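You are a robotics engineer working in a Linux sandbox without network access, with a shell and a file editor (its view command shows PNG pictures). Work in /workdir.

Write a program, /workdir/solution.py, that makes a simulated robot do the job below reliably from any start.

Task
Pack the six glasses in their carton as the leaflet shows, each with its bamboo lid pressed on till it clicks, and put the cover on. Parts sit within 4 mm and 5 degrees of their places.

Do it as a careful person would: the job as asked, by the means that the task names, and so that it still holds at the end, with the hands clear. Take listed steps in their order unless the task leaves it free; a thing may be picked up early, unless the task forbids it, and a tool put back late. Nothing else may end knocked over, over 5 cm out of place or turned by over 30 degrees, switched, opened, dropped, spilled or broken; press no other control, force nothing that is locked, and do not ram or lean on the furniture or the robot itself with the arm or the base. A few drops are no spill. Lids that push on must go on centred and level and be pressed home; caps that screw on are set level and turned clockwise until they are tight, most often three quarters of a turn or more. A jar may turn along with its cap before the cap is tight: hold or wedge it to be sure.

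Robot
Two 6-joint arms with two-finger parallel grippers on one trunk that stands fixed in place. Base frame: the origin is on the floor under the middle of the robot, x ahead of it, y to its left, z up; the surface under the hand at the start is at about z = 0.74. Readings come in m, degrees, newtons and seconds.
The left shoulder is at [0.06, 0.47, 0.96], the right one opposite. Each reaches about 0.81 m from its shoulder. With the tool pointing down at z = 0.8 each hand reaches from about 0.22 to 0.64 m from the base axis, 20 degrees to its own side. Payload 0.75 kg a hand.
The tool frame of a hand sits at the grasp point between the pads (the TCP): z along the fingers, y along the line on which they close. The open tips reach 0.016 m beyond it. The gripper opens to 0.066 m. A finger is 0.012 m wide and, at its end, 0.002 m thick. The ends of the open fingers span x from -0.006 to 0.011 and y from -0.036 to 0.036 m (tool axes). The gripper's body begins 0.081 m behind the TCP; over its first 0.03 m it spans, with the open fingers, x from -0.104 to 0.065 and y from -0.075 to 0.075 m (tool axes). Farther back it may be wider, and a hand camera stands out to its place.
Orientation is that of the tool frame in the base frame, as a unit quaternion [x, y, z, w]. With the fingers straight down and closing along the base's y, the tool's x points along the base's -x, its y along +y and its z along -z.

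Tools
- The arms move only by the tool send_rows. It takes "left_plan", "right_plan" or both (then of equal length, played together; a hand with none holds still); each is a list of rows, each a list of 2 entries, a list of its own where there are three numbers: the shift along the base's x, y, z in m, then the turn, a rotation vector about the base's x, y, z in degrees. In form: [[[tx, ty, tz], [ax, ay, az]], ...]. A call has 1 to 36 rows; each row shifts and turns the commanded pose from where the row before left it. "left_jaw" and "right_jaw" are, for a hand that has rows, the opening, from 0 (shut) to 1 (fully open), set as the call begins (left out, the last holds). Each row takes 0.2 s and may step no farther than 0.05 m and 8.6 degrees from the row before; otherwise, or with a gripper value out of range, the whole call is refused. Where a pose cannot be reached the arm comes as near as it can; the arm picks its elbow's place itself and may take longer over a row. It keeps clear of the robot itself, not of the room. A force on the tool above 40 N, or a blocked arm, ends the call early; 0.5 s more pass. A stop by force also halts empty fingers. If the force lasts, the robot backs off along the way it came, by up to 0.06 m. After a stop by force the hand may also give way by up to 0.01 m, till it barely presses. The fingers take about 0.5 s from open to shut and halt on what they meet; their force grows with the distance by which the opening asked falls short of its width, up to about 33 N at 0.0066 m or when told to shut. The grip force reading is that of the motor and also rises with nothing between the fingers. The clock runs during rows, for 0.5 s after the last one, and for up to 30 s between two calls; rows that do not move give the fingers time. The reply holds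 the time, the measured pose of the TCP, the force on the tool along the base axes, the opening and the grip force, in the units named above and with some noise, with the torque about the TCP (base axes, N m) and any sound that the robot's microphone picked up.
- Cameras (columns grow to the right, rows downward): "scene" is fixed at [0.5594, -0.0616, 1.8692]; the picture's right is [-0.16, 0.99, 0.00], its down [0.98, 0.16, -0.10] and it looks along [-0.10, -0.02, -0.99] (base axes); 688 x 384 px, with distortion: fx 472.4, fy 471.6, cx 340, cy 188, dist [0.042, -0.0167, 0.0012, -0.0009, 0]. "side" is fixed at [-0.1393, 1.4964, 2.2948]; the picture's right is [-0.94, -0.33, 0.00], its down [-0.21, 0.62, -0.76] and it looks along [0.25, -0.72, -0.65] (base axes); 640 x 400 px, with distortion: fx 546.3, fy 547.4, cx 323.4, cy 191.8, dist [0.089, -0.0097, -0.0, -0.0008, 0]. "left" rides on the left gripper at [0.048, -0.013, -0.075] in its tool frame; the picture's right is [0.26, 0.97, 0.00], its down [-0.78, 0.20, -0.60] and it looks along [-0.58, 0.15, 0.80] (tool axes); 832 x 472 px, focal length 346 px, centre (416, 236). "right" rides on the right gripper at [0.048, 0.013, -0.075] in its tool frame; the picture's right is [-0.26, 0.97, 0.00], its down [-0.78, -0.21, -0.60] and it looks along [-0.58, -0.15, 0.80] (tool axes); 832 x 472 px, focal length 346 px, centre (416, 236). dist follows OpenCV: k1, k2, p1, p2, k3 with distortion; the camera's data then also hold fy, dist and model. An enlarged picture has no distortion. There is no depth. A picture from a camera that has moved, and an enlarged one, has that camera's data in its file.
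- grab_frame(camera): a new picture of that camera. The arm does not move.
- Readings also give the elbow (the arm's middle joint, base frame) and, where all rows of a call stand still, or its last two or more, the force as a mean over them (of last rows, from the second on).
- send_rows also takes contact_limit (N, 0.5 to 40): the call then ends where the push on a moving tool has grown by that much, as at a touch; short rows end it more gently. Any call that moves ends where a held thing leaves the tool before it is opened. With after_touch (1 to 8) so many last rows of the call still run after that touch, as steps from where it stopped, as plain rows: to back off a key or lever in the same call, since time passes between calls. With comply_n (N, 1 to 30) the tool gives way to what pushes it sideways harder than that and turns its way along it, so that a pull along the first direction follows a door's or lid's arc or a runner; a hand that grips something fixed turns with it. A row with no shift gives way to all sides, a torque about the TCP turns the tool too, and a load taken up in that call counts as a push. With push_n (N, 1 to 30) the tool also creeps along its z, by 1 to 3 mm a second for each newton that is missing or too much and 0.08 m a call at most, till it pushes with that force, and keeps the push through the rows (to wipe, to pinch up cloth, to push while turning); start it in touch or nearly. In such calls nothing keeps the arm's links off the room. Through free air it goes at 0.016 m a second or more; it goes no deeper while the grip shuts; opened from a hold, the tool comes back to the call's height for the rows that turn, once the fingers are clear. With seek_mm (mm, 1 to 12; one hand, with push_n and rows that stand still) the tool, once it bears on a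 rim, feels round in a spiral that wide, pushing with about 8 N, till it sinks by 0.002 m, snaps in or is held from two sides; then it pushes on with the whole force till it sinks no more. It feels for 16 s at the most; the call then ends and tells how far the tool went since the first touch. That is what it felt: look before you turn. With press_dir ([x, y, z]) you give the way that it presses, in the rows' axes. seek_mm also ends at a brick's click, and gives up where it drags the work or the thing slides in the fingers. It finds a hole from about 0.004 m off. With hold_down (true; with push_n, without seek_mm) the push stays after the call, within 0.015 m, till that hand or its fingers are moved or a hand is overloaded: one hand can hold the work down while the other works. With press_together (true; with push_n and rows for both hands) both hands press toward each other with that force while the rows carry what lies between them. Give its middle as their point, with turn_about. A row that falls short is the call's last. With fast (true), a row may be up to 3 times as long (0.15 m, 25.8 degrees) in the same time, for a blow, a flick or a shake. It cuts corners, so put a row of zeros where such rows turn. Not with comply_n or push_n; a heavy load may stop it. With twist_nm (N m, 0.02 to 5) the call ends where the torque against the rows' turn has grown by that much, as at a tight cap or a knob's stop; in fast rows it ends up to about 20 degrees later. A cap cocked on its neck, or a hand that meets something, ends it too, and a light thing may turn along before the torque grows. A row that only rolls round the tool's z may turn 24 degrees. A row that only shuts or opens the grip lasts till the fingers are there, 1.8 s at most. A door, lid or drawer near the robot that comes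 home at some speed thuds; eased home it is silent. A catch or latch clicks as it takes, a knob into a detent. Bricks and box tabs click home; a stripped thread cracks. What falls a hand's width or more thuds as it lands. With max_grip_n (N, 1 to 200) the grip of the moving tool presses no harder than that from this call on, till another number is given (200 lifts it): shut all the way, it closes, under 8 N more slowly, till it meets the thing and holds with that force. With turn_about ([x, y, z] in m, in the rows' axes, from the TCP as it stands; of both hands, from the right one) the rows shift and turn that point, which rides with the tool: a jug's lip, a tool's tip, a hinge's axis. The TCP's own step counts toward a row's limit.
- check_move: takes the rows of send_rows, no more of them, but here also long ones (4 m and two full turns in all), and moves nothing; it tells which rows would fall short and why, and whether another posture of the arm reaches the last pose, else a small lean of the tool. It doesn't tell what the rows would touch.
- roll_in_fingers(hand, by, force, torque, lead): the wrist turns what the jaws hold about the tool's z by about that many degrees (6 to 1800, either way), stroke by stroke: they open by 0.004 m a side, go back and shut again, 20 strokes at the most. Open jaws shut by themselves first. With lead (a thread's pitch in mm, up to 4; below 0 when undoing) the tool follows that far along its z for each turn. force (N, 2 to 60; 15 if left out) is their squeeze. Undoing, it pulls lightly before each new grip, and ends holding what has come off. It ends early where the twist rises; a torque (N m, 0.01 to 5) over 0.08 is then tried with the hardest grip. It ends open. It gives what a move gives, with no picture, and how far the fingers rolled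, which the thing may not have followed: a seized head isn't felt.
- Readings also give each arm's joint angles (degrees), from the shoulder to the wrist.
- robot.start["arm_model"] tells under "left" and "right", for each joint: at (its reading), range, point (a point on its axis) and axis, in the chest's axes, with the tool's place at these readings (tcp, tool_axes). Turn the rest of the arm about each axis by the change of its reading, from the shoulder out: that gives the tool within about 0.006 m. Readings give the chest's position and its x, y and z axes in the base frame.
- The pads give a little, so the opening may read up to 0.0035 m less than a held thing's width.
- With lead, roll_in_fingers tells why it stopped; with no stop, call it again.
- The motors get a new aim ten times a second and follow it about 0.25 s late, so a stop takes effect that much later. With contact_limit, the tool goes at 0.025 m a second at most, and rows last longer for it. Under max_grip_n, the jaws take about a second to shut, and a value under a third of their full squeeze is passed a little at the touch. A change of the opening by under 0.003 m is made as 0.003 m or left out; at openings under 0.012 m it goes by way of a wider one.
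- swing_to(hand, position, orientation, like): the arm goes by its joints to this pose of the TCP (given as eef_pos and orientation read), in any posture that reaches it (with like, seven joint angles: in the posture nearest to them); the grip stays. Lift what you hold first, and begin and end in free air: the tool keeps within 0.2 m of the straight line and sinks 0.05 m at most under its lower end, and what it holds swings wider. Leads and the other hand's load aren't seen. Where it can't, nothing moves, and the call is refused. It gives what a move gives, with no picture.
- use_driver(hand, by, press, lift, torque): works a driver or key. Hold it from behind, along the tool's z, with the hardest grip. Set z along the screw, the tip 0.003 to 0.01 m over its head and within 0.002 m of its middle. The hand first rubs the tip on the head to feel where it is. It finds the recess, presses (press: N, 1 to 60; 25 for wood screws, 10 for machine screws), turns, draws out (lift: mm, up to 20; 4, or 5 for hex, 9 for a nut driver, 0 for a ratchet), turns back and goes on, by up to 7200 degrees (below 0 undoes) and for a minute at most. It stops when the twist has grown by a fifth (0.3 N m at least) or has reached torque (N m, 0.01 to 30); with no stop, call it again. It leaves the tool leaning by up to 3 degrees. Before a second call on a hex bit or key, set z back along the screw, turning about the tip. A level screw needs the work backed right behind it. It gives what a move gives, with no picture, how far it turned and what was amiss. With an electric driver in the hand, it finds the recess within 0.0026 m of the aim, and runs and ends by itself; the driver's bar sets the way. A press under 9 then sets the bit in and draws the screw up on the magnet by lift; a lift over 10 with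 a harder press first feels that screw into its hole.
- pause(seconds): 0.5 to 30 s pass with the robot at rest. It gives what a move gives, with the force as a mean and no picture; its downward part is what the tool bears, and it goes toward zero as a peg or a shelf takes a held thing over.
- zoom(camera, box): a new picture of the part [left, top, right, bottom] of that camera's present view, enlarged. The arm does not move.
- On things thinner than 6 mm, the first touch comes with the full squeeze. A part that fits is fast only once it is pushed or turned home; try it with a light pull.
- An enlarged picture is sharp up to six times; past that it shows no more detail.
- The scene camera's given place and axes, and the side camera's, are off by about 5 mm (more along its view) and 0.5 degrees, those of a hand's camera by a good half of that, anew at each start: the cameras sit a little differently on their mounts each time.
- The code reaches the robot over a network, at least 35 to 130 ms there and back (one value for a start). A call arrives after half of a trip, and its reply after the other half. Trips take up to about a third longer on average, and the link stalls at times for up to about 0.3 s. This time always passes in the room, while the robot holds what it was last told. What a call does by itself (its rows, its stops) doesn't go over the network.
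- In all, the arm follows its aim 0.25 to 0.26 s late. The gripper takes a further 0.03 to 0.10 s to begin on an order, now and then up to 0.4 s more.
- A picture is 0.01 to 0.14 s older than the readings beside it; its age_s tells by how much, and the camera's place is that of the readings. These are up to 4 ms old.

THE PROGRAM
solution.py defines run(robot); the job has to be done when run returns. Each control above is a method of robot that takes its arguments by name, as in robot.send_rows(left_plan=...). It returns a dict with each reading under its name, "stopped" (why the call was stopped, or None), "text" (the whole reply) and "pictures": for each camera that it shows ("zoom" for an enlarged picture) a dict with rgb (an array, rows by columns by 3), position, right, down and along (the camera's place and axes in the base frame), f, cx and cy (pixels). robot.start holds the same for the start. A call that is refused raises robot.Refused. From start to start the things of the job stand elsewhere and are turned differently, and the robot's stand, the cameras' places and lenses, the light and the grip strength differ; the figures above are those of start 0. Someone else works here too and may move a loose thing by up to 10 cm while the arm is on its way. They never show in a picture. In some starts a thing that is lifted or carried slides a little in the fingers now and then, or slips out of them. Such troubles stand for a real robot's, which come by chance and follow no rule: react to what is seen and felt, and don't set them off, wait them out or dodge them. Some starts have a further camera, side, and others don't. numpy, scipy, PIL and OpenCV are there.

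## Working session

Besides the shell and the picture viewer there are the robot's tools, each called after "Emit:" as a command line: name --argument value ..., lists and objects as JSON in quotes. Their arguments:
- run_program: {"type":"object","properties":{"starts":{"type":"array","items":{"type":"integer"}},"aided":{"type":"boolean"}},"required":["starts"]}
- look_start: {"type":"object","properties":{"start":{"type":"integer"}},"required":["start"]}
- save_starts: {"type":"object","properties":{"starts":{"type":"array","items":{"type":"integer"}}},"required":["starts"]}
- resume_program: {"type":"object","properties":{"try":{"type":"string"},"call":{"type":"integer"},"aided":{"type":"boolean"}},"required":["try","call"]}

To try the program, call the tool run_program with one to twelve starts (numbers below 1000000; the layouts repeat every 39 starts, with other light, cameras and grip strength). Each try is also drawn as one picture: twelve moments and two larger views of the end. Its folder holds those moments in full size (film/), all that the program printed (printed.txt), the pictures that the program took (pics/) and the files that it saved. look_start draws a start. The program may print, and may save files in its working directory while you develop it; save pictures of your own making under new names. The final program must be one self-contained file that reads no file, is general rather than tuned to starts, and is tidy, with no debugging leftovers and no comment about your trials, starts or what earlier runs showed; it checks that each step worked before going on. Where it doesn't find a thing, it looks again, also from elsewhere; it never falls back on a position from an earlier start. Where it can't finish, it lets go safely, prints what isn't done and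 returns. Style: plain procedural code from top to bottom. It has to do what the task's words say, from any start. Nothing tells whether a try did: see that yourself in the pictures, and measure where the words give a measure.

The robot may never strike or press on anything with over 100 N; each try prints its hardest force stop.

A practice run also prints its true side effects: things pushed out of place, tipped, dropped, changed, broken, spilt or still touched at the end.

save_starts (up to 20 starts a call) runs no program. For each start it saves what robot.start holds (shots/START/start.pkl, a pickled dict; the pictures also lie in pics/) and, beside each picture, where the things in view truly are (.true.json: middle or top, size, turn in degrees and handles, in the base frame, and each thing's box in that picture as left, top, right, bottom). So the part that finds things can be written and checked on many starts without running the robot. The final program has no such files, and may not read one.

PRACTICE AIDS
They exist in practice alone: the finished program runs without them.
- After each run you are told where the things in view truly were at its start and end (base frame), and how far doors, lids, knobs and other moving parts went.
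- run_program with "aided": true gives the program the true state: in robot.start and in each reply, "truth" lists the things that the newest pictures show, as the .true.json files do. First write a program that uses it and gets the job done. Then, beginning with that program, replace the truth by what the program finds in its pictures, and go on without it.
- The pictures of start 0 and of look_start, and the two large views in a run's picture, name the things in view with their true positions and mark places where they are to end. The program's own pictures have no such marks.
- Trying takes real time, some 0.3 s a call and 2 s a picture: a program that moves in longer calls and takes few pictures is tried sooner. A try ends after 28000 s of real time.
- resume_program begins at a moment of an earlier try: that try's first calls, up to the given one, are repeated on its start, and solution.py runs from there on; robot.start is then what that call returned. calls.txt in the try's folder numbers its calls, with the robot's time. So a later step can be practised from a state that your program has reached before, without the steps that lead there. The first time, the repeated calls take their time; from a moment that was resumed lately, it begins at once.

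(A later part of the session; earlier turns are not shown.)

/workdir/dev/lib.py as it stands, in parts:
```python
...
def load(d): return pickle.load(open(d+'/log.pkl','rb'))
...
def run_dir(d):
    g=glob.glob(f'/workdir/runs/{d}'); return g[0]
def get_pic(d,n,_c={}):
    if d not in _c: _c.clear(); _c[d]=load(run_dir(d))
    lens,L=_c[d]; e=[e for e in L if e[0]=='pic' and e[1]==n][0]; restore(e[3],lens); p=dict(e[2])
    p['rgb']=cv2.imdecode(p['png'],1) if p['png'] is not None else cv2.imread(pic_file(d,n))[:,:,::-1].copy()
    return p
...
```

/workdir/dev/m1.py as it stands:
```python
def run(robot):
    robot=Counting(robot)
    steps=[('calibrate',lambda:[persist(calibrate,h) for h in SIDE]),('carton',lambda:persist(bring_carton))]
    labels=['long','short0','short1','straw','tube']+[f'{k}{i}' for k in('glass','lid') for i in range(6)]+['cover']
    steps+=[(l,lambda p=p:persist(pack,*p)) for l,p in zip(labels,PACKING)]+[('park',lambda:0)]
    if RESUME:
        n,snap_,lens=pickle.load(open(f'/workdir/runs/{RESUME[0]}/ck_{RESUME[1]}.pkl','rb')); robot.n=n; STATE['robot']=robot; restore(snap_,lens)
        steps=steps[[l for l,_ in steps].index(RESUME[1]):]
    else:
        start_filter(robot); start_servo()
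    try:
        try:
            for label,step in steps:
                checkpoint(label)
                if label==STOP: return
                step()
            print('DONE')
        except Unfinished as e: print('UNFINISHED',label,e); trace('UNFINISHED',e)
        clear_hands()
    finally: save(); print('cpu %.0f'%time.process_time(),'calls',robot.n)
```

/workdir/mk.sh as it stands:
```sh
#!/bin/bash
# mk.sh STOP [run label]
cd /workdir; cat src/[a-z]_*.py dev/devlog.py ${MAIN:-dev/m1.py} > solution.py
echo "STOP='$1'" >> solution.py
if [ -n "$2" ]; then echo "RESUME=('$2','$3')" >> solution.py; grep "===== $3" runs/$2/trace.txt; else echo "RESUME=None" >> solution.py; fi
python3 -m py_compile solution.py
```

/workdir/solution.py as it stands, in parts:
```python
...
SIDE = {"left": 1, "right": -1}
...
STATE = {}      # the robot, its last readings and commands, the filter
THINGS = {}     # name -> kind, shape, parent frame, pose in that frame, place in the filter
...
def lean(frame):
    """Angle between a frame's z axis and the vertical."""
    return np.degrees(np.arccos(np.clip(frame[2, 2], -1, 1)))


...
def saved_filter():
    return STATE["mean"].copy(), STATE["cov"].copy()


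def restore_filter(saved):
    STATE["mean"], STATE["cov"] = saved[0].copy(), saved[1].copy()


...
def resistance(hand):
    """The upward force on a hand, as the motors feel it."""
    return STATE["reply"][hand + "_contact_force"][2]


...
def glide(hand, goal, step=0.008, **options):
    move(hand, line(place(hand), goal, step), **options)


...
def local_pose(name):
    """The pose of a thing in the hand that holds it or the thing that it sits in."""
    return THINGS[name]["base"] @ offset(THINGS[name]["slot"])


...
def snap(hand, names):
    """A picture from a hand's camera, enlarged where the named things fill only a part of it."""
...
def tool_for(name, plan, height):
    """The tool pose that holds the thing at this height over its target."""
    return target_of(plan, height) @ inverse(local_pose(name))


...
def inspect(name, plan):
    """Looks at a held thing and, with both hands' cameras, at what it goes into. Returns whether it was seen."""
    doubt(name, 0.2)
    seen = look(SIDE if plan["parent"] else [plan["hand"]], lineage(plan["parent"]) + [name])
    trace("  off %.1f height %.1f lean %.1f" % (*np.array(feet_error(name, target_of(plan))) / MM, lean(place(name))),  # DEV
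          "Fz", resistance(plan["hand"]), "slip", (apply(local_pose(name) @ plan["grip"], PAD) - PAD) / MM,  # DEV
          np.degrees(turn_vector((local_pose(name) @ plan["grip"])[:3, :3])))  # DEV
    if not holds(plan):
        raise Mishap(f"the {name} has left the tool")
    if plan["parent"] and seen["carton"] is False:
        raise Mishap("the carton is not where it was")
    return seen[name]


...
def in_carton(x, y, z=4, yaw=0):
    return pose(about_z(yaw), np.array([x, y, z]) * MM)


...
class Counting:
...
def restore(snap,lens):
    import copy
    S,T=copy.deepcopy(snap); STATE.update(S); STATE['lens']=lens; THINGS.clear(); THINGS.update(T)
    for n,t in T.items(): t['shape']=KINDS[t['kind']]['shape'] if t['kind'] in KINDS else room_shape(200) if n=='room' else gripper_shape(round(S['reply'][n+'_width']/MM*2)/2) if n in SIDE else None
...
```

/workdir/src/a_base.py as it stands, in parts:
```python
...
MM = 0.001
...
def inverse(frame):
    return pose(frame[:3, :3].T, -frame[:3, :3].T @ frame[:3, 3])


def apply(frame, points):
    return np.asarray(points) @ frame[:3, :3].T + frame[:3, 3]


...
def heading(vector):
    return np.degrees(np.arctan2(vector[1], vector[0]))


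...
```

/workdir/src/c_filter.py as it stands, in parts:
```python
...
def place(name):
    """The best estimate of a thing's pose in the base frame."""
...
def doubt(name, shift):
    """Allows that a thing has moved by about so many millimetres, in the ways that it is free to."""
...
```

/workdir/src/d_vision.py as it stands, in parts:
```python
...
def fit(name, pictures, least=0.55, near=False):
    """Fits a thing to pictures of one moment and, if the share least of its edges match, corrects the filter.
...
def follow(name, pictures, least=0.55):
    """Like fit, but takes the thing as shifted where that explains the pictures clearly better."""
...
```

```bash
cd /workdir/dev; cat > x1.py <<'E'
from lib import *
d=sys.argv[1]; lens,L=load(run_dir(d)); N=[e[1] for e in L if e[0]=='pic']
a,b=map(int,sys.argv[2:4]); g=sys.argv[4]
for n in N:
    if a<=n<=b and n+1 in N and n-1 not in N:
        p0=get_pic(d,n); p1=get_pic(d,n+1)
        if 'scene' in p0['camera']: continue
        P=[p0,p1]; follow('carton',P); follow(g,P); out=[]
        C=inverse(place('carton'))
        for name in ['long divider','short divider 1','short divider 2']:
            doubt(name,2); s=fit(name,P,0.4); T=C@place(name)
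            k=1 if 'long' in name else 0
            out.append('%s %.1f/%.1f z%.1f'%('-' if s is None else '%.2f'%s,apply(T,(0,0,0.04))[k]/MM,apply(T,(0,0,0.08))[k]/MM,T[2,3]/MM))
        print(n,'foot',((C@place(g))[:3,3]/MM).round(1),'at45',(apply(C@place(g),(0,0,0.045))[:2]/MM).round(1),'C',(place('carton')[:2,3]/MM).round(1),'%.1f'%heading(place('carton')[:3,0]),*out,sep=' | ')
E
python3 x1.py 021_start64 430 575 "glass 3" | grep -v shifted; python3 x1.py 021_start39 400 620 "$(grep -A3 '===== glass2' ../runs/021_start39/trace.txt | grep -o 'glass [0-9]' | head -1)" | grep -v shifted | head -50
```

```text
432 | foot | [  2.7 -46.1 103.8] | at45 | [  2.4 -45.9] | C | [352.4 -67.9] | 179.3 | 0.90 -13.1/-13.3 z4.8 | - -31.5/-31.3 z4.6 | 0.98 32.0/31.9 z5.3
436 | foot | [  0.2 -46.6  84.9] | at45 | [  0.2 -46.5] | C | [352.4 -67.9] | 179.3 | 0.92 -13.6/-13.7 z4.3 | - -31.5/-31.3 z4.6 | 0.97 31.8/31.7 z5.0
439 | foot | [  0.4 -46.4  78.1] | at45 | [  0.3 -46.4] | C | [352.4 -67.9] | 179.4 | 0.87 -13.2/-13.3 z4.6 | - -31.5/-31.3 z4.6 | 0.93 31.8/31.6 z4.7
443 | foot | [ -1.1 -43.4  78.5] | at45 | [ -0.7 -44. ] | C | [352.4 -68. ] | 179.4 | 0.84 -13.2/-13.3 z4.4 | - -31.5/-31.3 z4.6 | 0.93 31.7/31.6 z4.8
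447 | foot | [ -0.8 -41.8  78.2] | at45 | [ -1.7 -42.3] | C | [352.4 -68. ] | 179.3 | 0.89 -11.9/-12.3 z4.0 | - -31.5/-31.3 z4.6 | 1.00 31.9/31.8 z5.1
450 | foot | [ -0.4 -41.9  82.6] | at45 | [ -1.2 -42.5] | C | [352.4 -68. ] | 179.3 | 0.97 -13.8/-13.8 z4.5 | - -31.5/-31.3 z4.6 | 0.97 31.9/31.8 z5.1
454 | foot | [  0.1 -46.6  82.5] | at45 | [  0.  -46.4] | C | [352.4 -68. ] | 179.4 | 0.85 -14.2/-14.0 z4.7 | - -31.5/-31.3 z4.6 | 0.96 31.8/31.7 z5.3
457 | foot | [  1.1 -46.5  76.2] | at45 | [  1.  -46.2] | C | [352.4 -68. ] | 179.3 | 0.92 -14.1/-14.1 z4.7 | - -31.5/-31.3 z4.6 | 0.98 31.8/31.8 z5.4
463 | foot | [  0.7 -46.3  66.7] | at45 | [  0.4 -46.1] | C | [352.4 -68. ] | 179.4 | 0.87 -14.1/-14.1 z4.5 | - -31.5/-31.3 z4.6 | 0.95 31.8/31.7 z4.9
468 | foot | [  0.5 -44.4  41.9] | at45 | [  0.5 -44.8] | C | [352.5 -68. ] | 179.3 | 0.92 -14.2/-14.2 z4.0 | - -31.5/-31.3 z4.6 | 0.92 31.9/32.0 z5.4
471 | foot | [ -0.6 -42.7  38.5] | at45 | [ -0.3 -43.2] | C | [352.5 -68. ] | 179.3 | 0.92 -13.4/-13.3 z4.4 | - -31.5/-31.3 z4.6 | 0.93 31.8/31.9 z5.3
474 | foot | [ -1.2 -42.2  38.6] | at45 | [ -1.  -42.7] | C | [352.5 -68. ] | 179.3 | 0.92 -13.1/-13.3 z4.4 | - -31.5/-31.3 z4.6 | 0.92 31.8/31.9 z5.4
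477 | foot | [ -0.9 -42.6  43.4] | at45 | [ -0.8 -43.1] | C | [352.5 -68. ] | 179.3 | 0.86 -13.0/-12.4 z9.2 | - -31.5/-31.3 z4.6 | 0.93 31.6/32.0 z8.7
480 | foot | [  0.7 -43.7  43.1] | at45 | [  0.9 -43.9] | C | [352.5 -68. ] | 179.4 | 0.90 -13.9/-14.1 z8.8 | - -31.5/-31.3 z4.6 | 0.94 33.0/33.5 z8.7
483 | foot | [  0.3 -42.8  41.6] | at45 | [  0.5 -43.1] | C | [352.5 -68. ] | 179.4 | 0.90 -13.5/-13.4 z7.1 | - -31.5/-31.3 z4.6 | 0.93 32.2/32.8 z6.8
486 | foot | [ -0.2 -42.1  38.6] | at45 | [ -0.2 -42.2] | C | [352.5 -68. ] | 179.4 | 0.88 -12.9/-12.8 z3.9 | - -31.5/-31.3 z4.6 | 0.90 31.6/31.7 z5.3
489 | foot | [ -0.3 -42.4  43.2] | at45 | [ -0.4 -42.6] | C | [352.5 -68. ] | 179.3 | 0.89 -12.9/-12.9 z8.8 | - -31.5/-31.3 z4.6 | 0.92 31.1/31.2 z8.5
495 | foot | [ -1.4 -42.7  38.2] | at45 | [ -1.4 -43.3] | C | [352.5 -68. ] | 179.3 | 0.89 -13.3/-12.5 z4.0 | - -31.5/-31.3 z4.6 | 0.90 30.6/30.6 z5.0
498 | foot | [ -0.9 -42.5  44.7] | at45 | [ -1.3 -43. ] | C | [352.5 -68. ] | 179.4 | 0.82 -13.1/-13.1 z10.4 | - -31.5/-31.3 z4.6 | 0.93 30.6/30.6 z10.5
503 | foot | [  0.8 -44.5  42. ] | at45 | [  1.1 -45. ] | C | [352.5 -68. ] | 179.4 | 0.91 -14.5/-14.7 z8.0 | - -31.5/-31.3 z4.6 | 0.91 31.4/32.4 z7.5
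506 | foot | [  0.1 -43.1  38.3] | at45 | [  0.6 -43.8] | C | [352.5 -68. ] | 179.4 | 0.95 -13.5/-12.7 z4.3 | - -31.5/-31.3 z4.6 | 0.90 31.0/31.1 z5.2
509 | foot | [ -0.9 -42.6  38.4] | at45 | [ -0.5 -43.1] | C | [352.5 -68. ] | 179.4 | 0.93 -13.3/-12.5 z4.2 | - -31.5/-31.3 z4.6 | 0.90 30.9/31.0 z5.1
512 | foot | [ -0.6 -43.6  43.5] | at45 | [ -0.4 -43.9] | C | [352.5 -68. ] | 179.4 | 0.87 -14.1/-14.1 z9.2 | - -31.5/-31.3 z4.6 | 0.92 30.9/31.4 z8.8
515 | foot | [ -0.7 -43.8  43.5] | at45 | [ -0.7 -43.8] | C | [352.5 -68. ] | 179.4 | 0.87 -14.3/-14.2 z8.8 | - -31.5/-31.3 z4.6 | 0.89 30.8/31.1 z8.8
518 | foot | [ -1.2 -43.   38.9] | at45 | [ -1.5 -42.9] | C | [352.5 -68. ] | 179.4 | 0.88 -13.7/-13.1 z3.8 | - -31.5/-31.3 z4.6 | 0.91 30.7/30.7 z5.3
521 | foot | [ -1.  -42.6  38.9] | at45 | [ -2.  -42.1] | C | [352.5 -68. ] | 179.4 | 0.89 -13.1/-12.6 z3.9 | - -31.5/-31.3 z4.6 | 0.93 30.4/30.5 z4.9
524 | foot | [ -0.  -43.5  43.5] | at45 | [ -1.2 -42.9] | C | [352.5 -68. ] | 179.4 | 0.84 -13.8/-13.3 z8.5 | - -31.5/-31.3 z4.6 | 0.91 31.1/30.7 z9.3
529 | foot | [  1.  -43.7  42.9] | at45 | [  1.5 -44.3] | C | [352.5 -68. ] | 179.4 | 0.88 -13.7/-13.1 z8.9 | - -31.5/-31.3 z4.6 | 0.90 31.6/32.6 z8.5
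532 | foot | [  1.1 -43.1  38.3] | at45 | [  1.5 -43.6] | C | [352.5 -68. ] | 179.4 | 0.89 -13.5/-12.6 z4.3 | - -31.5/-31.3 z4.6 | 0.89 31.9/32.3 z5.2
535 | foot | [ -0.1 -42.4  38.6] | at45 | [  0.  -42.7] | C | [352.5 -68. ] | 179.4 | 0.92 -13.2/-12.7 z4.1 | - -31.5/-31.3 z4.6 | 0.90 31.5/31.8 z5.3
538 | foot | [ -0.8 -43.2  43.4] | at45 | [ -0.8 -43.3] | C | [352.5 -68. ] | 179.4 | 0.84 -13.7/-13.5 z8.8 | - -31.5/-31.3 z4.6 | 0.92 30.5/30.8 z8.7
544 | foot | [ -1.  -43.1  38.7] | at45 | [ -1.2 -43.3] | C | [352.5 -68. ] | 179.4 | 0.92 -13.9/-13.1 z4.4 | - -31.5/-31.3 z4.6 | 0.93 30.6/30.6 z5.2
547 | foot | [ -0.5 -43.2  38.9] | at45 | [ -1.4 -42.8] | C | [352.5 -68. ] | 179.4 | 0.90 -13.8/-13.2 z4.2 | - -31.5/-31.3 z4.6 | 0.92 30.7/30.8 z5.3
550 | foot | [  0.1 -43.7  43.2] | at45 | [ -0.9 -43.1] | C | [352.5 -68. ] | 179.4 | 0.85 -14.2/-13.6 z8.5 | - -31.5/-31.3 z4.6 | 0.93 31.2/30.7 z8.9
553 | foot | [ -0.2 -43.2  42.2] | at45 | [ -0.2 -43.2] | C | [352.5 -68. ] | 179.4 | 0.91 -13.5/-13.5 z7.8 | - -31.5/-31.3 z4.6 | 0.92 30.8/31.2 z7.8
556 | foot | [ -0.2 -43.3  39.1] | at45 | [ -0.9 -42.6] | C | [352.5 -68. ] | 179.4 | 0.91 -13.7/-13.0 z4.3 | - -31.5/-31.3 z4.6 | 0.92 30.9/31.0 z5.1
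559 | foot | [ -2.1 -42.   38.6] | at45 | [ -2.1 -41.9] | C | [352.5 -68. ] | 179.4 | 0.89 -13.3/-12.7 z3.9 | - -31.5/-31.3 z4.6 | 0.92 30.6/30.6 z4.8
562 | foot | [ -0.8 -43.5  45.6] | at45 | [ -1.3 -43. ] | C | [352.5 -68. ] | 179.4 | 0.85 -13.8/-13.5 z10.6 | - -31.5/-31.3 z4.6 | 0.92 30.6/30.7 z11.0
568 | foot | [ -0.6 -42.7  38.5] | at45 | [ -0.4 -43. ] | C | [352.3 -65.1] | 179.8 | 0.91 -13.3/-12.5 z3.9 | - -31.5/-31.3 z4.6 | 0.91 30.8/30.7 z5.0
571 | foot | [ -1.7 -41.6  38.6] | at45 | [ -1.4 -42.1] | C | [352.4 -65.1] | 179.8 | 0.88 -12.8/-12.4 z4.0 | - -31.5/-31.3 z4.6 | 0.91 31.0/31.3 z5.2
401 | foot | [-113.4 -167.2    5. ] | at45 | [-113.3 -167.1] | C | [344.6 -86.2] | -179.8 | 0.89 -12.6/-12.5 z5.3 | 0.99 -31.5/-31.3 z4.3 | 0.96 31.1/31.3 z4.8
406 | foot | [-113.4 -167.3    5. ] | at45 | [-113.3 -167.2] | C | [344.6 -86.2] | -179.8 | 0.96 -12.9/-12.7 z5.3 | 0.99 -31.9/-31.5 z4.3 | 0.99 31.1/31.1 z4.6
409 | foot | [-113.5 -166.4    4.9] | at45 | [-113.4 -166.5] | C | [344.6 -86. ] | -179.8 | 0.86 -12.3/-12.4 z5.6 | 0.99 -31.1/-31.2 z4.6 | 0.95 31.3/31.3 z4.9
416 | foot | [-113.5 -166.5    4.9] | at45 | [-113.4 -166.5] | C | [344.6 -85.9] | -179.8 | 0.97 -13.7/-14.0 z4.0 | 0.95 -31.4/-31.2 z4.6 | 0.97 31.1/31.2 z4.8
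419 | foot | [-113.5 -166.4    4.9] | at45 | [-113.4 -166.5] | C | [344.6 -85.9] | -179.8 | 0.95 -13.8/-13.6 z4.4 | 0.95 -31.5/-31.1 z4.8 | 0.95 31.1/31.2 z4.9
424 | foot | [-113.6 -166.4    5. ] | at45 | [-113.4 -166.5] | C | [344.5 -85.8] | -179.8 | 0.94 -13.5/-13.7 z4.2 | 0.92 -31.5/-31.2 z4.8 | 0.98 31.3/31.3 z5.2
430 | foot | [-113.6 -166.4    5. ] | at45 | [-113.4 -166.5] | C | [344.5 -85.8] | -179.8 | 0.95 -13.6/-13.7 z4.3 | 0.98 -31.6/-31.2 z4.8 | 0.96 31.2/31.2 z5.1
451 | foot | [-113.8 -166.4    4.9] | at45 | [-113.6 -166.5] | C | [344.5 -85.7] | -179.8 | 0.94 -13.6/-13.7 z4.5 | 1.00 -30.9/-30.1 z6.4 | 0.98 31.0/31.1 z4.5
460 | foot | [-113.7 -166.4    4.9] | at45 | [-113.6 -166.5] | C | [344.5 -85.7] | -179.8 | 0.91 -13.4/-14.1 z4.6 | 0.97 -29.9/-29.5 z7.2 | 0.97 31.9/32.8 z5.3
464 | foot | [-113.7 -166.4    4.9] | at45 | [-113.6 -166.5] | C | [344.5 -85.7] | -179.8 | 0.93 -13.0/-13.0 z4.4 | 1.00 -29.5/-28.7 z7.2 | 0.94 31.4/31.9 z5.2
469 | foot | [-113.8 -166.4    5. ] | at45 | [-113.7 -166.5] | C | [344.4 -85.7] | -179.8 | 0.92 -14.1/-14.3 z4.4 | 1.00 -29.9/-29.5 z5.9 | 0.78 31.6/31.9 z4.8
475 | foot | [-113.7 -166.5    5. ] | at45 | [-113.6 -166.5] | C | [344.4 -85.7] | -179.8 | 0.94 -14.3/-14.3 z4.4 | 0.99 -30.9/-31.0 z4.8 | 0.98 31.7/32.0 z5.1
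495 | foot | [  2.2 -44.  102.3] | at45 | [  2.1 -44.2] | C | [344.5 -85.8] | -179.8 | 0.91 -14.2/-14.3 z4.3 | - -31.5/-31.5 z4.7 | 0.96 31.8/32.0 z5.3
501 | foot | [  0.4 -45.9  84.8] | at45 | [  0.6 -46.1] | C | [344.5 -85.8] | -179.8 | 0.88 -14.1/-14.2 z4.4 | - -31.5/-31.5 z4.7 | 0.95 31.9/32.0 z5.3
504 | foot | [ -0.7 -44.6  83. ] | at45 | [ -0.5 -45. ] | C | [344.5 -85.8] | -179.8 | 0.87 -14.3/-14.3 z4.1 | - -31.5/-31.5 z4.7 | 0.94 31.8/32.0 z5.2
507 | foot | [  0.3 -46.3  74. ] | at45 | [  0.3 -46.2] | C | [344.5 -85.8] | -179.8 | 0.89 -13.9/-14.0 z4.6 | - -31.5/-31.5 z4.7 | 0.98 31.9/32.1 z5.3
510 | foot | [  0.1 -44.1  78. ] | at45 | [  0.1 -44.1] | C | [344.5 -85.8] | -179.8 | 0.87 -14.0/-14.1 z4.5 | - -31.5/-31.5 z4.7 | 0.99 32.0/32.2 z5.3
513 | foot | [ -0.1 -44.3  68.4] | at45 | [ -0.  -44.3] | C | [344.5 -85.8] | -179.8 | 0.90 -13.9/-13.9 z4.7 | - -31.5/-31.5 z4.7 | 0.98 31.9/32.1 z5.2
518 | foot | [  0.1 -44.2  42.4] | at45 | [  0.1 -44.4] | C | [344.5 -85.8] | -179.8 | 0.88 -13.9/-14.0 z4.3 | - -31.5/-31.5 z4.7 | 0.96 31.6/31.8 z4.6
521 | foot | [ -1.2 -42.7  37.9] | at45 | [ -1.  -43.2] | C | [344.4 -85.8] | -179.8 | 0.88 -13.4/-12.8 z3.9 | - -31.5/-31.5 z4.7 | 0.94 31.2/31.2 z4.8
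524 | foot | [ -1.4 -42.1  38.1] | at45 | [ -1.1 -42.5] | C | [344.4 -85.8] | -179.8 | 0.88 -13.1/-12.5 z4.0 | - -31.5/-31.5 z4.7 | 0.94 31.1/31.2 z4.5
527 | foot | [ -1.1 -42.8  43.1] | at45 | [ -1.1 -43. ] | C | [344.4 -85.8] | -179.8 | 0.85 -13.6/-13.3 z9.0 | - -31.5/-31.5 z4.7 | 0.97 31.1/31.3 z8.4
531 | foot | [ -1.1 -43.7  43.3] | at45 | [ -0.7 -44. ] | C | [344.4 -85.8] | -179.8 | 0.85 -14.4/-14.5 z9.5 | - -31.5/-31.5 z4.7 | 0.95 31.0/31.8 z8.5
535 | foot | [ -1.  -43.8  39.9] | at45 | [ -0.5 -44.2] | C | [344.4 -85.8] | -179.8 | 0.89 -14.2/-14.4 z6.0 | - -31.5/-31.5 z4.7 | 0.96 31.3/32.0 z5.3
538 | foot | [ -2. -42.  38.] | at45 | [ -1.9 -42.3] | C | [344.4 -85.9] | -179.8 | 0.92 -13.0/-12.5 z4.0 | - -31.5/-31.5 z4.7 | 0.95 30.5/30.6 z4.2
541 | foot | [ -1.5 -42.5  44.7] | at45 | [ -1.7 -42.2] | C | [344.4 -85.9] | -179.8 | 0.82 -13.3/-12.7 z10.4 | - -31.5/-31.5 z4.7 | 0.95 30.8/30.9 z10.0
547 | foot | [ -1.2 -42.2  38.5] | at45 | [ -1.  -42.4] | C | [344.5 -85.9] | -179.8 | 0.85 -13.1/-13.1 z4.6 | - -31.5/-31.5 z4.7 | 0.95 31.1/31.6 z4.4
550 | foot | [ -2.3 -41.5  37.8] | at45 | [ -2.3 -41.9] | C | [344.5 -85.9] | -179.8 | 0.87 -12.7/-12.7 z3.9 | - -31.5/-31.5 z4.7 | 0.93 30.9/31.4 z4.2
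553 | foot | [ -2.1 -41.9  45.2] | at45 | [ -2.4 -42. ] | C | [344.5 -85.9] | -179.8 | 0.86 -12.8/-12.8 z11.2 | - -31.5/-31.5 z4.7 | 0.93 30.5/30.5 z10.9
559 | foot | [ -1.6 -43.8  38.8] | at45 | [ -1.7 -44.1] | C | [344.5 -85.9] | -179.8 | 0.91 -14.5/-14.7 z4.9 | - -31.5/-31.5 z4.7 | 0.96 30.9/31.3 z5.2
562 | foot | [ -2.6 -42.   38.3] | at45 | [ -2.6 -42.3] | C | [344.5 -85.9] | -179.8 | 0.93 -13.3/-12.7 z4.1 | - -31.5/-31.5 z4.7 | 0.95 30.5/30.6 z5.2
565 | foot | [ -1.2 -42.7  43.9] | at45 | [ -1.7 -42.5] | C | [344.5 -85.9] | -179.8 | 0.86 -13.3/-13.1 z9.7 | - -31.5/-31.5 z4.7 | 0.94 31.0/31.2 z9.7
570 | foot | [ -0.7 -43.8  42.5] | at45 | [ -0.6 -44.1] | C | [343.5 -84.4] | -179.5 | 0.91 -14.3/-14.4 z8.5 | - -31.5/-31.5 z4.7 | 0.94 31.5/32.3 z8.2
573 | foot | [ -0.7 -42.3  38.2] | at45 | [ -0.5 -42.7] | C | [343.4 -84.4] | -179.5 | 0.90 -13.0/-12.3 z4.2 | - -31.5/-31.5 z4.7 | 0.95 31.7/32.2 z5.2
576 | foot | [ -1.3 -41.8  38.3] | at45 | [ -1.4 -42.1] | C | [343.4 -84.4] | -179.5 | 0.90 -12.9/-12.4 z4.0 | - -31.5/-31.5 z4.7 | 0.94 31.6/32.1 z5.0
579 | foot | [ -0.5 -43.2  47. ] | at45 | [ -0.9 -43. ] | C | [343.4 -84.4] | -179.5 | 0.81 -13.6/-13.2 z12.5 | - -31.5/-31.5 z4.7 | 0.95 31.8/32.0 z12.6
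582 | foot | [ -0.8 -43.3  40.1] | at45 | [ -0.8 -43.2] | C | [343.4 -84.4] | -179.5 | 0.90 -13.7/-13.7 z5.8 | - -31.5/-31.5 z4.7 | 0.94 31.6/32.2 z5.7
585 | foot | [ -2.8 -42.   38.2] | at45 | [ -2.9 -42. ] | C | [343.4 -84.4] | -179.5 | 0.94 -13.1/-12.5 z3.8 | - -31.5/-31.5 z4.7 | 0.97 30.8/30.9 z4.8
588 | foot | [ -2.  -42.2  42.9] | at45 | [ -2.6 -41.8] | C | [343.4 -84.5] | -179.5 | 0.88 -12.9/-12.3 z8.3 | - -31.5/-31.5 z4.7 | 0.95 30.8/30.9 z8.6
594 | foot | [ -0.6 -43.5  39.6] | at45 | [ -0.5 -43.7] | C | [342.  -83.2] | -179.1 | 0.95 -13.9/-13.9 z5.4 | - -31.5/-31.5 z4.7 | 0.95 31.6/32.3 z5.3
597 | foot | [ -1.5 -42.1  38.2] | at45 | [ -1.5 -42.5] | C | [342.  -83.2] | -179.1 | 0.91 -13.2/-12.6 z4.1 | - -31.5/-31.5 z4.7 | 0.94 31.2/31.5 z5.0
600 | foot | [ -0.3 -42.3  45. ] | at45 | [ -1.1 -42.3] | C | [342.  -83.2] | -179.1 | 0.84 -12.6/-12.7 z10.8 | - -31.5/-31.5 z4.7 | 0.93 31.4/31.5 z11.1
606 | foot | [ -2.5 -42.4  38.3] | at45 | [ -2.8 -42.4] | C | [342.  -83.1] | -179.1 | 0.93 -13.3/-12.6 z4.1 | - -31.5/-31.5 z4.7 | 0.93 30.3/30.4 z4.9
609 | foot | [ -1.6 -42.9  42.8] | at45 | [ -2.4 -42.4] | C | [342. -83.] | -179.1 | 0.87 -13.0/-12.8 z8.3 | - -31.5/-31.5 z4.7 | 0.93 30.3/30.3 z8.4
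614 | foot | [ -0.2 -43.   43.1] | at45 | [ -0.2 -42.8] | C | [342. -83.] | -179.1 | 0.92 -13.1/-13.1 z8.8 | - -31.5/-31.5 z4.7 | 0.94 31.6/32.3 z8.4
617 | foot | [ -1.7 -42.1  38.6] | at45 | [ -1.8 -41.9] | C | [342.  -82.9] | -179.1 | 0.92 -13.1/-12.6 z4.1 | - -31.5/-31.5 z4.7 | 0.94 31.1/31.7 z4.9
620 | foot | [ -2.4 -41.7  38.4] | at45 | [ -2.3 -41.7] | C | [341.9 -82.9] | -179.1 | 0.91 -12.9/-12.5 z4.1 | - -31.5/-31.5 z4.7 | 0.93 31.0/31.4 z4.8
```

```bash
cd /workdir; cat > dev/m3.py <<'E'
def report(tag,name,plan):
    P=[snap(h,['carton',name]) for h in SIDE]
    for n in('carton',name): doubt(n,0.5); follow(n,P)
    keep=saved_filter(); doubt('long divider',4); fit('long divider',P,0.4); C=inverse(place('carton')); D=(C@place('long divider'))[:3,3]/MM; restore_filter(keep)
    print(tag,'foot',((C@place(name))[:3,3]/MM).round(1),'lean %.1f'%lean(place(name)),'div',D.round(1),'C',(place('carton')[:2,3]/MM).round(1),'%.1f'%heading(place('carton')[:3,0]),'F',STATE['reply'][plan['hand']+'_contact_force'])
def run(robot):
    d,n,name,cell=CASE
    robot=Counting(robot,n); lens,L=pickle.load(open(f'/workdir/runs/{d}/log.pkl','rb'))
    STATE['robot']=robot; restore([e for e in L if e[0]=='pic' and e[1]==n][0][3],lens); del L
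    hand=THINGS[name]['parent']; yaw=heading((inverse(place('carton'))@place(name))[:3,0])
    plan=dict(hand=hand,parent='carton',target=in_carton(*cell,yaw=yaw),aim=np.zeros(2),width=0.056,grip=inverse(local_pose(name)))
    R=lambda t:report(t,name,plan)
    def to(h,ax=0,ay=0,spin=0,step=0.004,**o):
        plan['aim']=np.array([ax,ay])*MM; plan['target']=in_carton(*cell,yaw=yaw+spin); glide(hand,tool_for(name,plan,h*MM),step,**o)
    R('start')
    exec(EXP)
E
cat > dev/exp.sh <<'E'
#!/bin/bash
cd /workdir; MAIN=dev/m3.py ./mk.sh none; echo "CASE=$1" >> solution.py; echo "EXP='''$2'''" >> solution.py
E
chmod +x dev/exp.sh; dev/exp.sh "('021_start64',475,'glass 3',(0,-45))" "to(36,0,1);R('eased');to(36,0,-0.5,12);R('twist12');to(36,0,-1.5,24);R('twist24');to(27,0,-1.5,24);R('down')"
```

```text
(no output)
```

Emit:
resume_program --try "021_start64" --call 475

```text
start 64: the program ran to its end; ended at 654 s after 14 calls; force stops 0; side effects: six glass is still touched; picture: runs/023_start64/film.png
truly, at the start (base frame, m): six-cell carton middle [0.443, -0.126, 0.779], turned -97.0 degrees; small can glass middle [0.471, 0.284, 0.801], turned 88.0 degrees; small can glass middle [0.472, 0.167, 0.801], turned -93.0 degrees; small can glass middle [0.594, -0.026, 0.796], turned -3.0 degrees; small can glass middle [0.557, 0.281, 0.801], turned -152.0 degrees; small can glass middle [0.553, 0.186, 0.801], turned -112.0 degrees; small can glass middle [0.7, 0.123, 0.796], turned 13.0 degrees; long divider middle [0.385, -0.385, 0.785], turned -90.0 degrees; short divider middle [0.347, -0.385, 0.785], turned -90.0 degrees; short divider middle [0.309, -0.385, 0.785], turned -90.0 degrees; straw box middle [0.51, -0.532, 0.795],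 turned 0.0 degrees; brush tube middle [0.35, -0.525, 0.801], turned 90.0 degrees; carton cover middle [0.51, -0.38, 0.796], turned -90.0 degrees; small bamboo lid middle [0.385, 0.287, 0.753], turned 88.0 degrees; small bamboo lid middle [0.381, 0.192, 0.753], turned 143.0 degrees; small bamboo lid middle [0.45, 0.084, 0.753], turned 151.0 degrees
truly, at the end (base frame, m): six-cell carton middle [0.35, -0.069, 0.779], turned 179.0 degrees; small can glass middle [0.415, -0.089, 0.8], turned 118.0 degrees; small can glass middle [0.352, -0.088, 0.8], turned -164.0 degrees; small can glass middle [0.594, -0.026, 0.796], turned -3.0 degrees; small can glass middle [0.557, 0.281, 0.801], turned -152.0 degrees; small can glass middle [0.351, -0.022, 0.827], turned -104.0 degrees; small can glass middle [0.7, 0.123, 0.796], turned 13.0 degrees; long divider middle [0.351, -0.055, 0.784], turned 0.0 degrees; short divider middle [0.32, -0.055, 0.784], turned 89.0 degrees; short divider middle [0.383, -0.055, 0.784], turned 90.0 degrees; straw box middle [0.364, -0.131, 0.794], turned 180.0 degrees; brush tube middle [0.27, -0.13, 0.8], turned -78.0 degrees; carton cover middle [0.51, -0.38, 0.796], turned -90.0 degrees; small bamboo lid middle [0.385, 0.287, 0.753], turned 88.0 degrees; small bamboo lid middle [0.381, 0.192, 0.753], turned 143.0 degrees; small bamboo lid middle [0.45, 0.084, 0.753], turned 151.0 degrees
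start foot [ -1.  -42.4  38.6] lean 0.5 div [ -1.  -12.7   4.4] C [352.5 -68. ] 179.4 F [-1.7, 2.6, 2.4]
eased foot [  0.2 -43.8  40.8] lean 0.1 div [  0.6 -14.3   6.1] C [352.7 -68.4] 179.4 F [-0.8, 1.1, -2.9]
twist12 foot [  0.8 -44.4  38.4] lean 0.2 div [ -0.2 -13.3   4.3] C [352.7 -68.4] 179.4 F [2.8, -4.5, -0.4]
twist24 foot [ -0.9 -44.8  39. ] lean 0.1 div [ -0.5 -13.    4.5] C [352.7 -68.4] 179.4 F [1.1, -2.1, -1.7]
down foot [  0.1 -47.5  31.2] lean 0.3 div [ -0.7 -13.2   4.4] C [352.6 -68.4] 179.4 F [-0.5, 1.1, -1.9]
```

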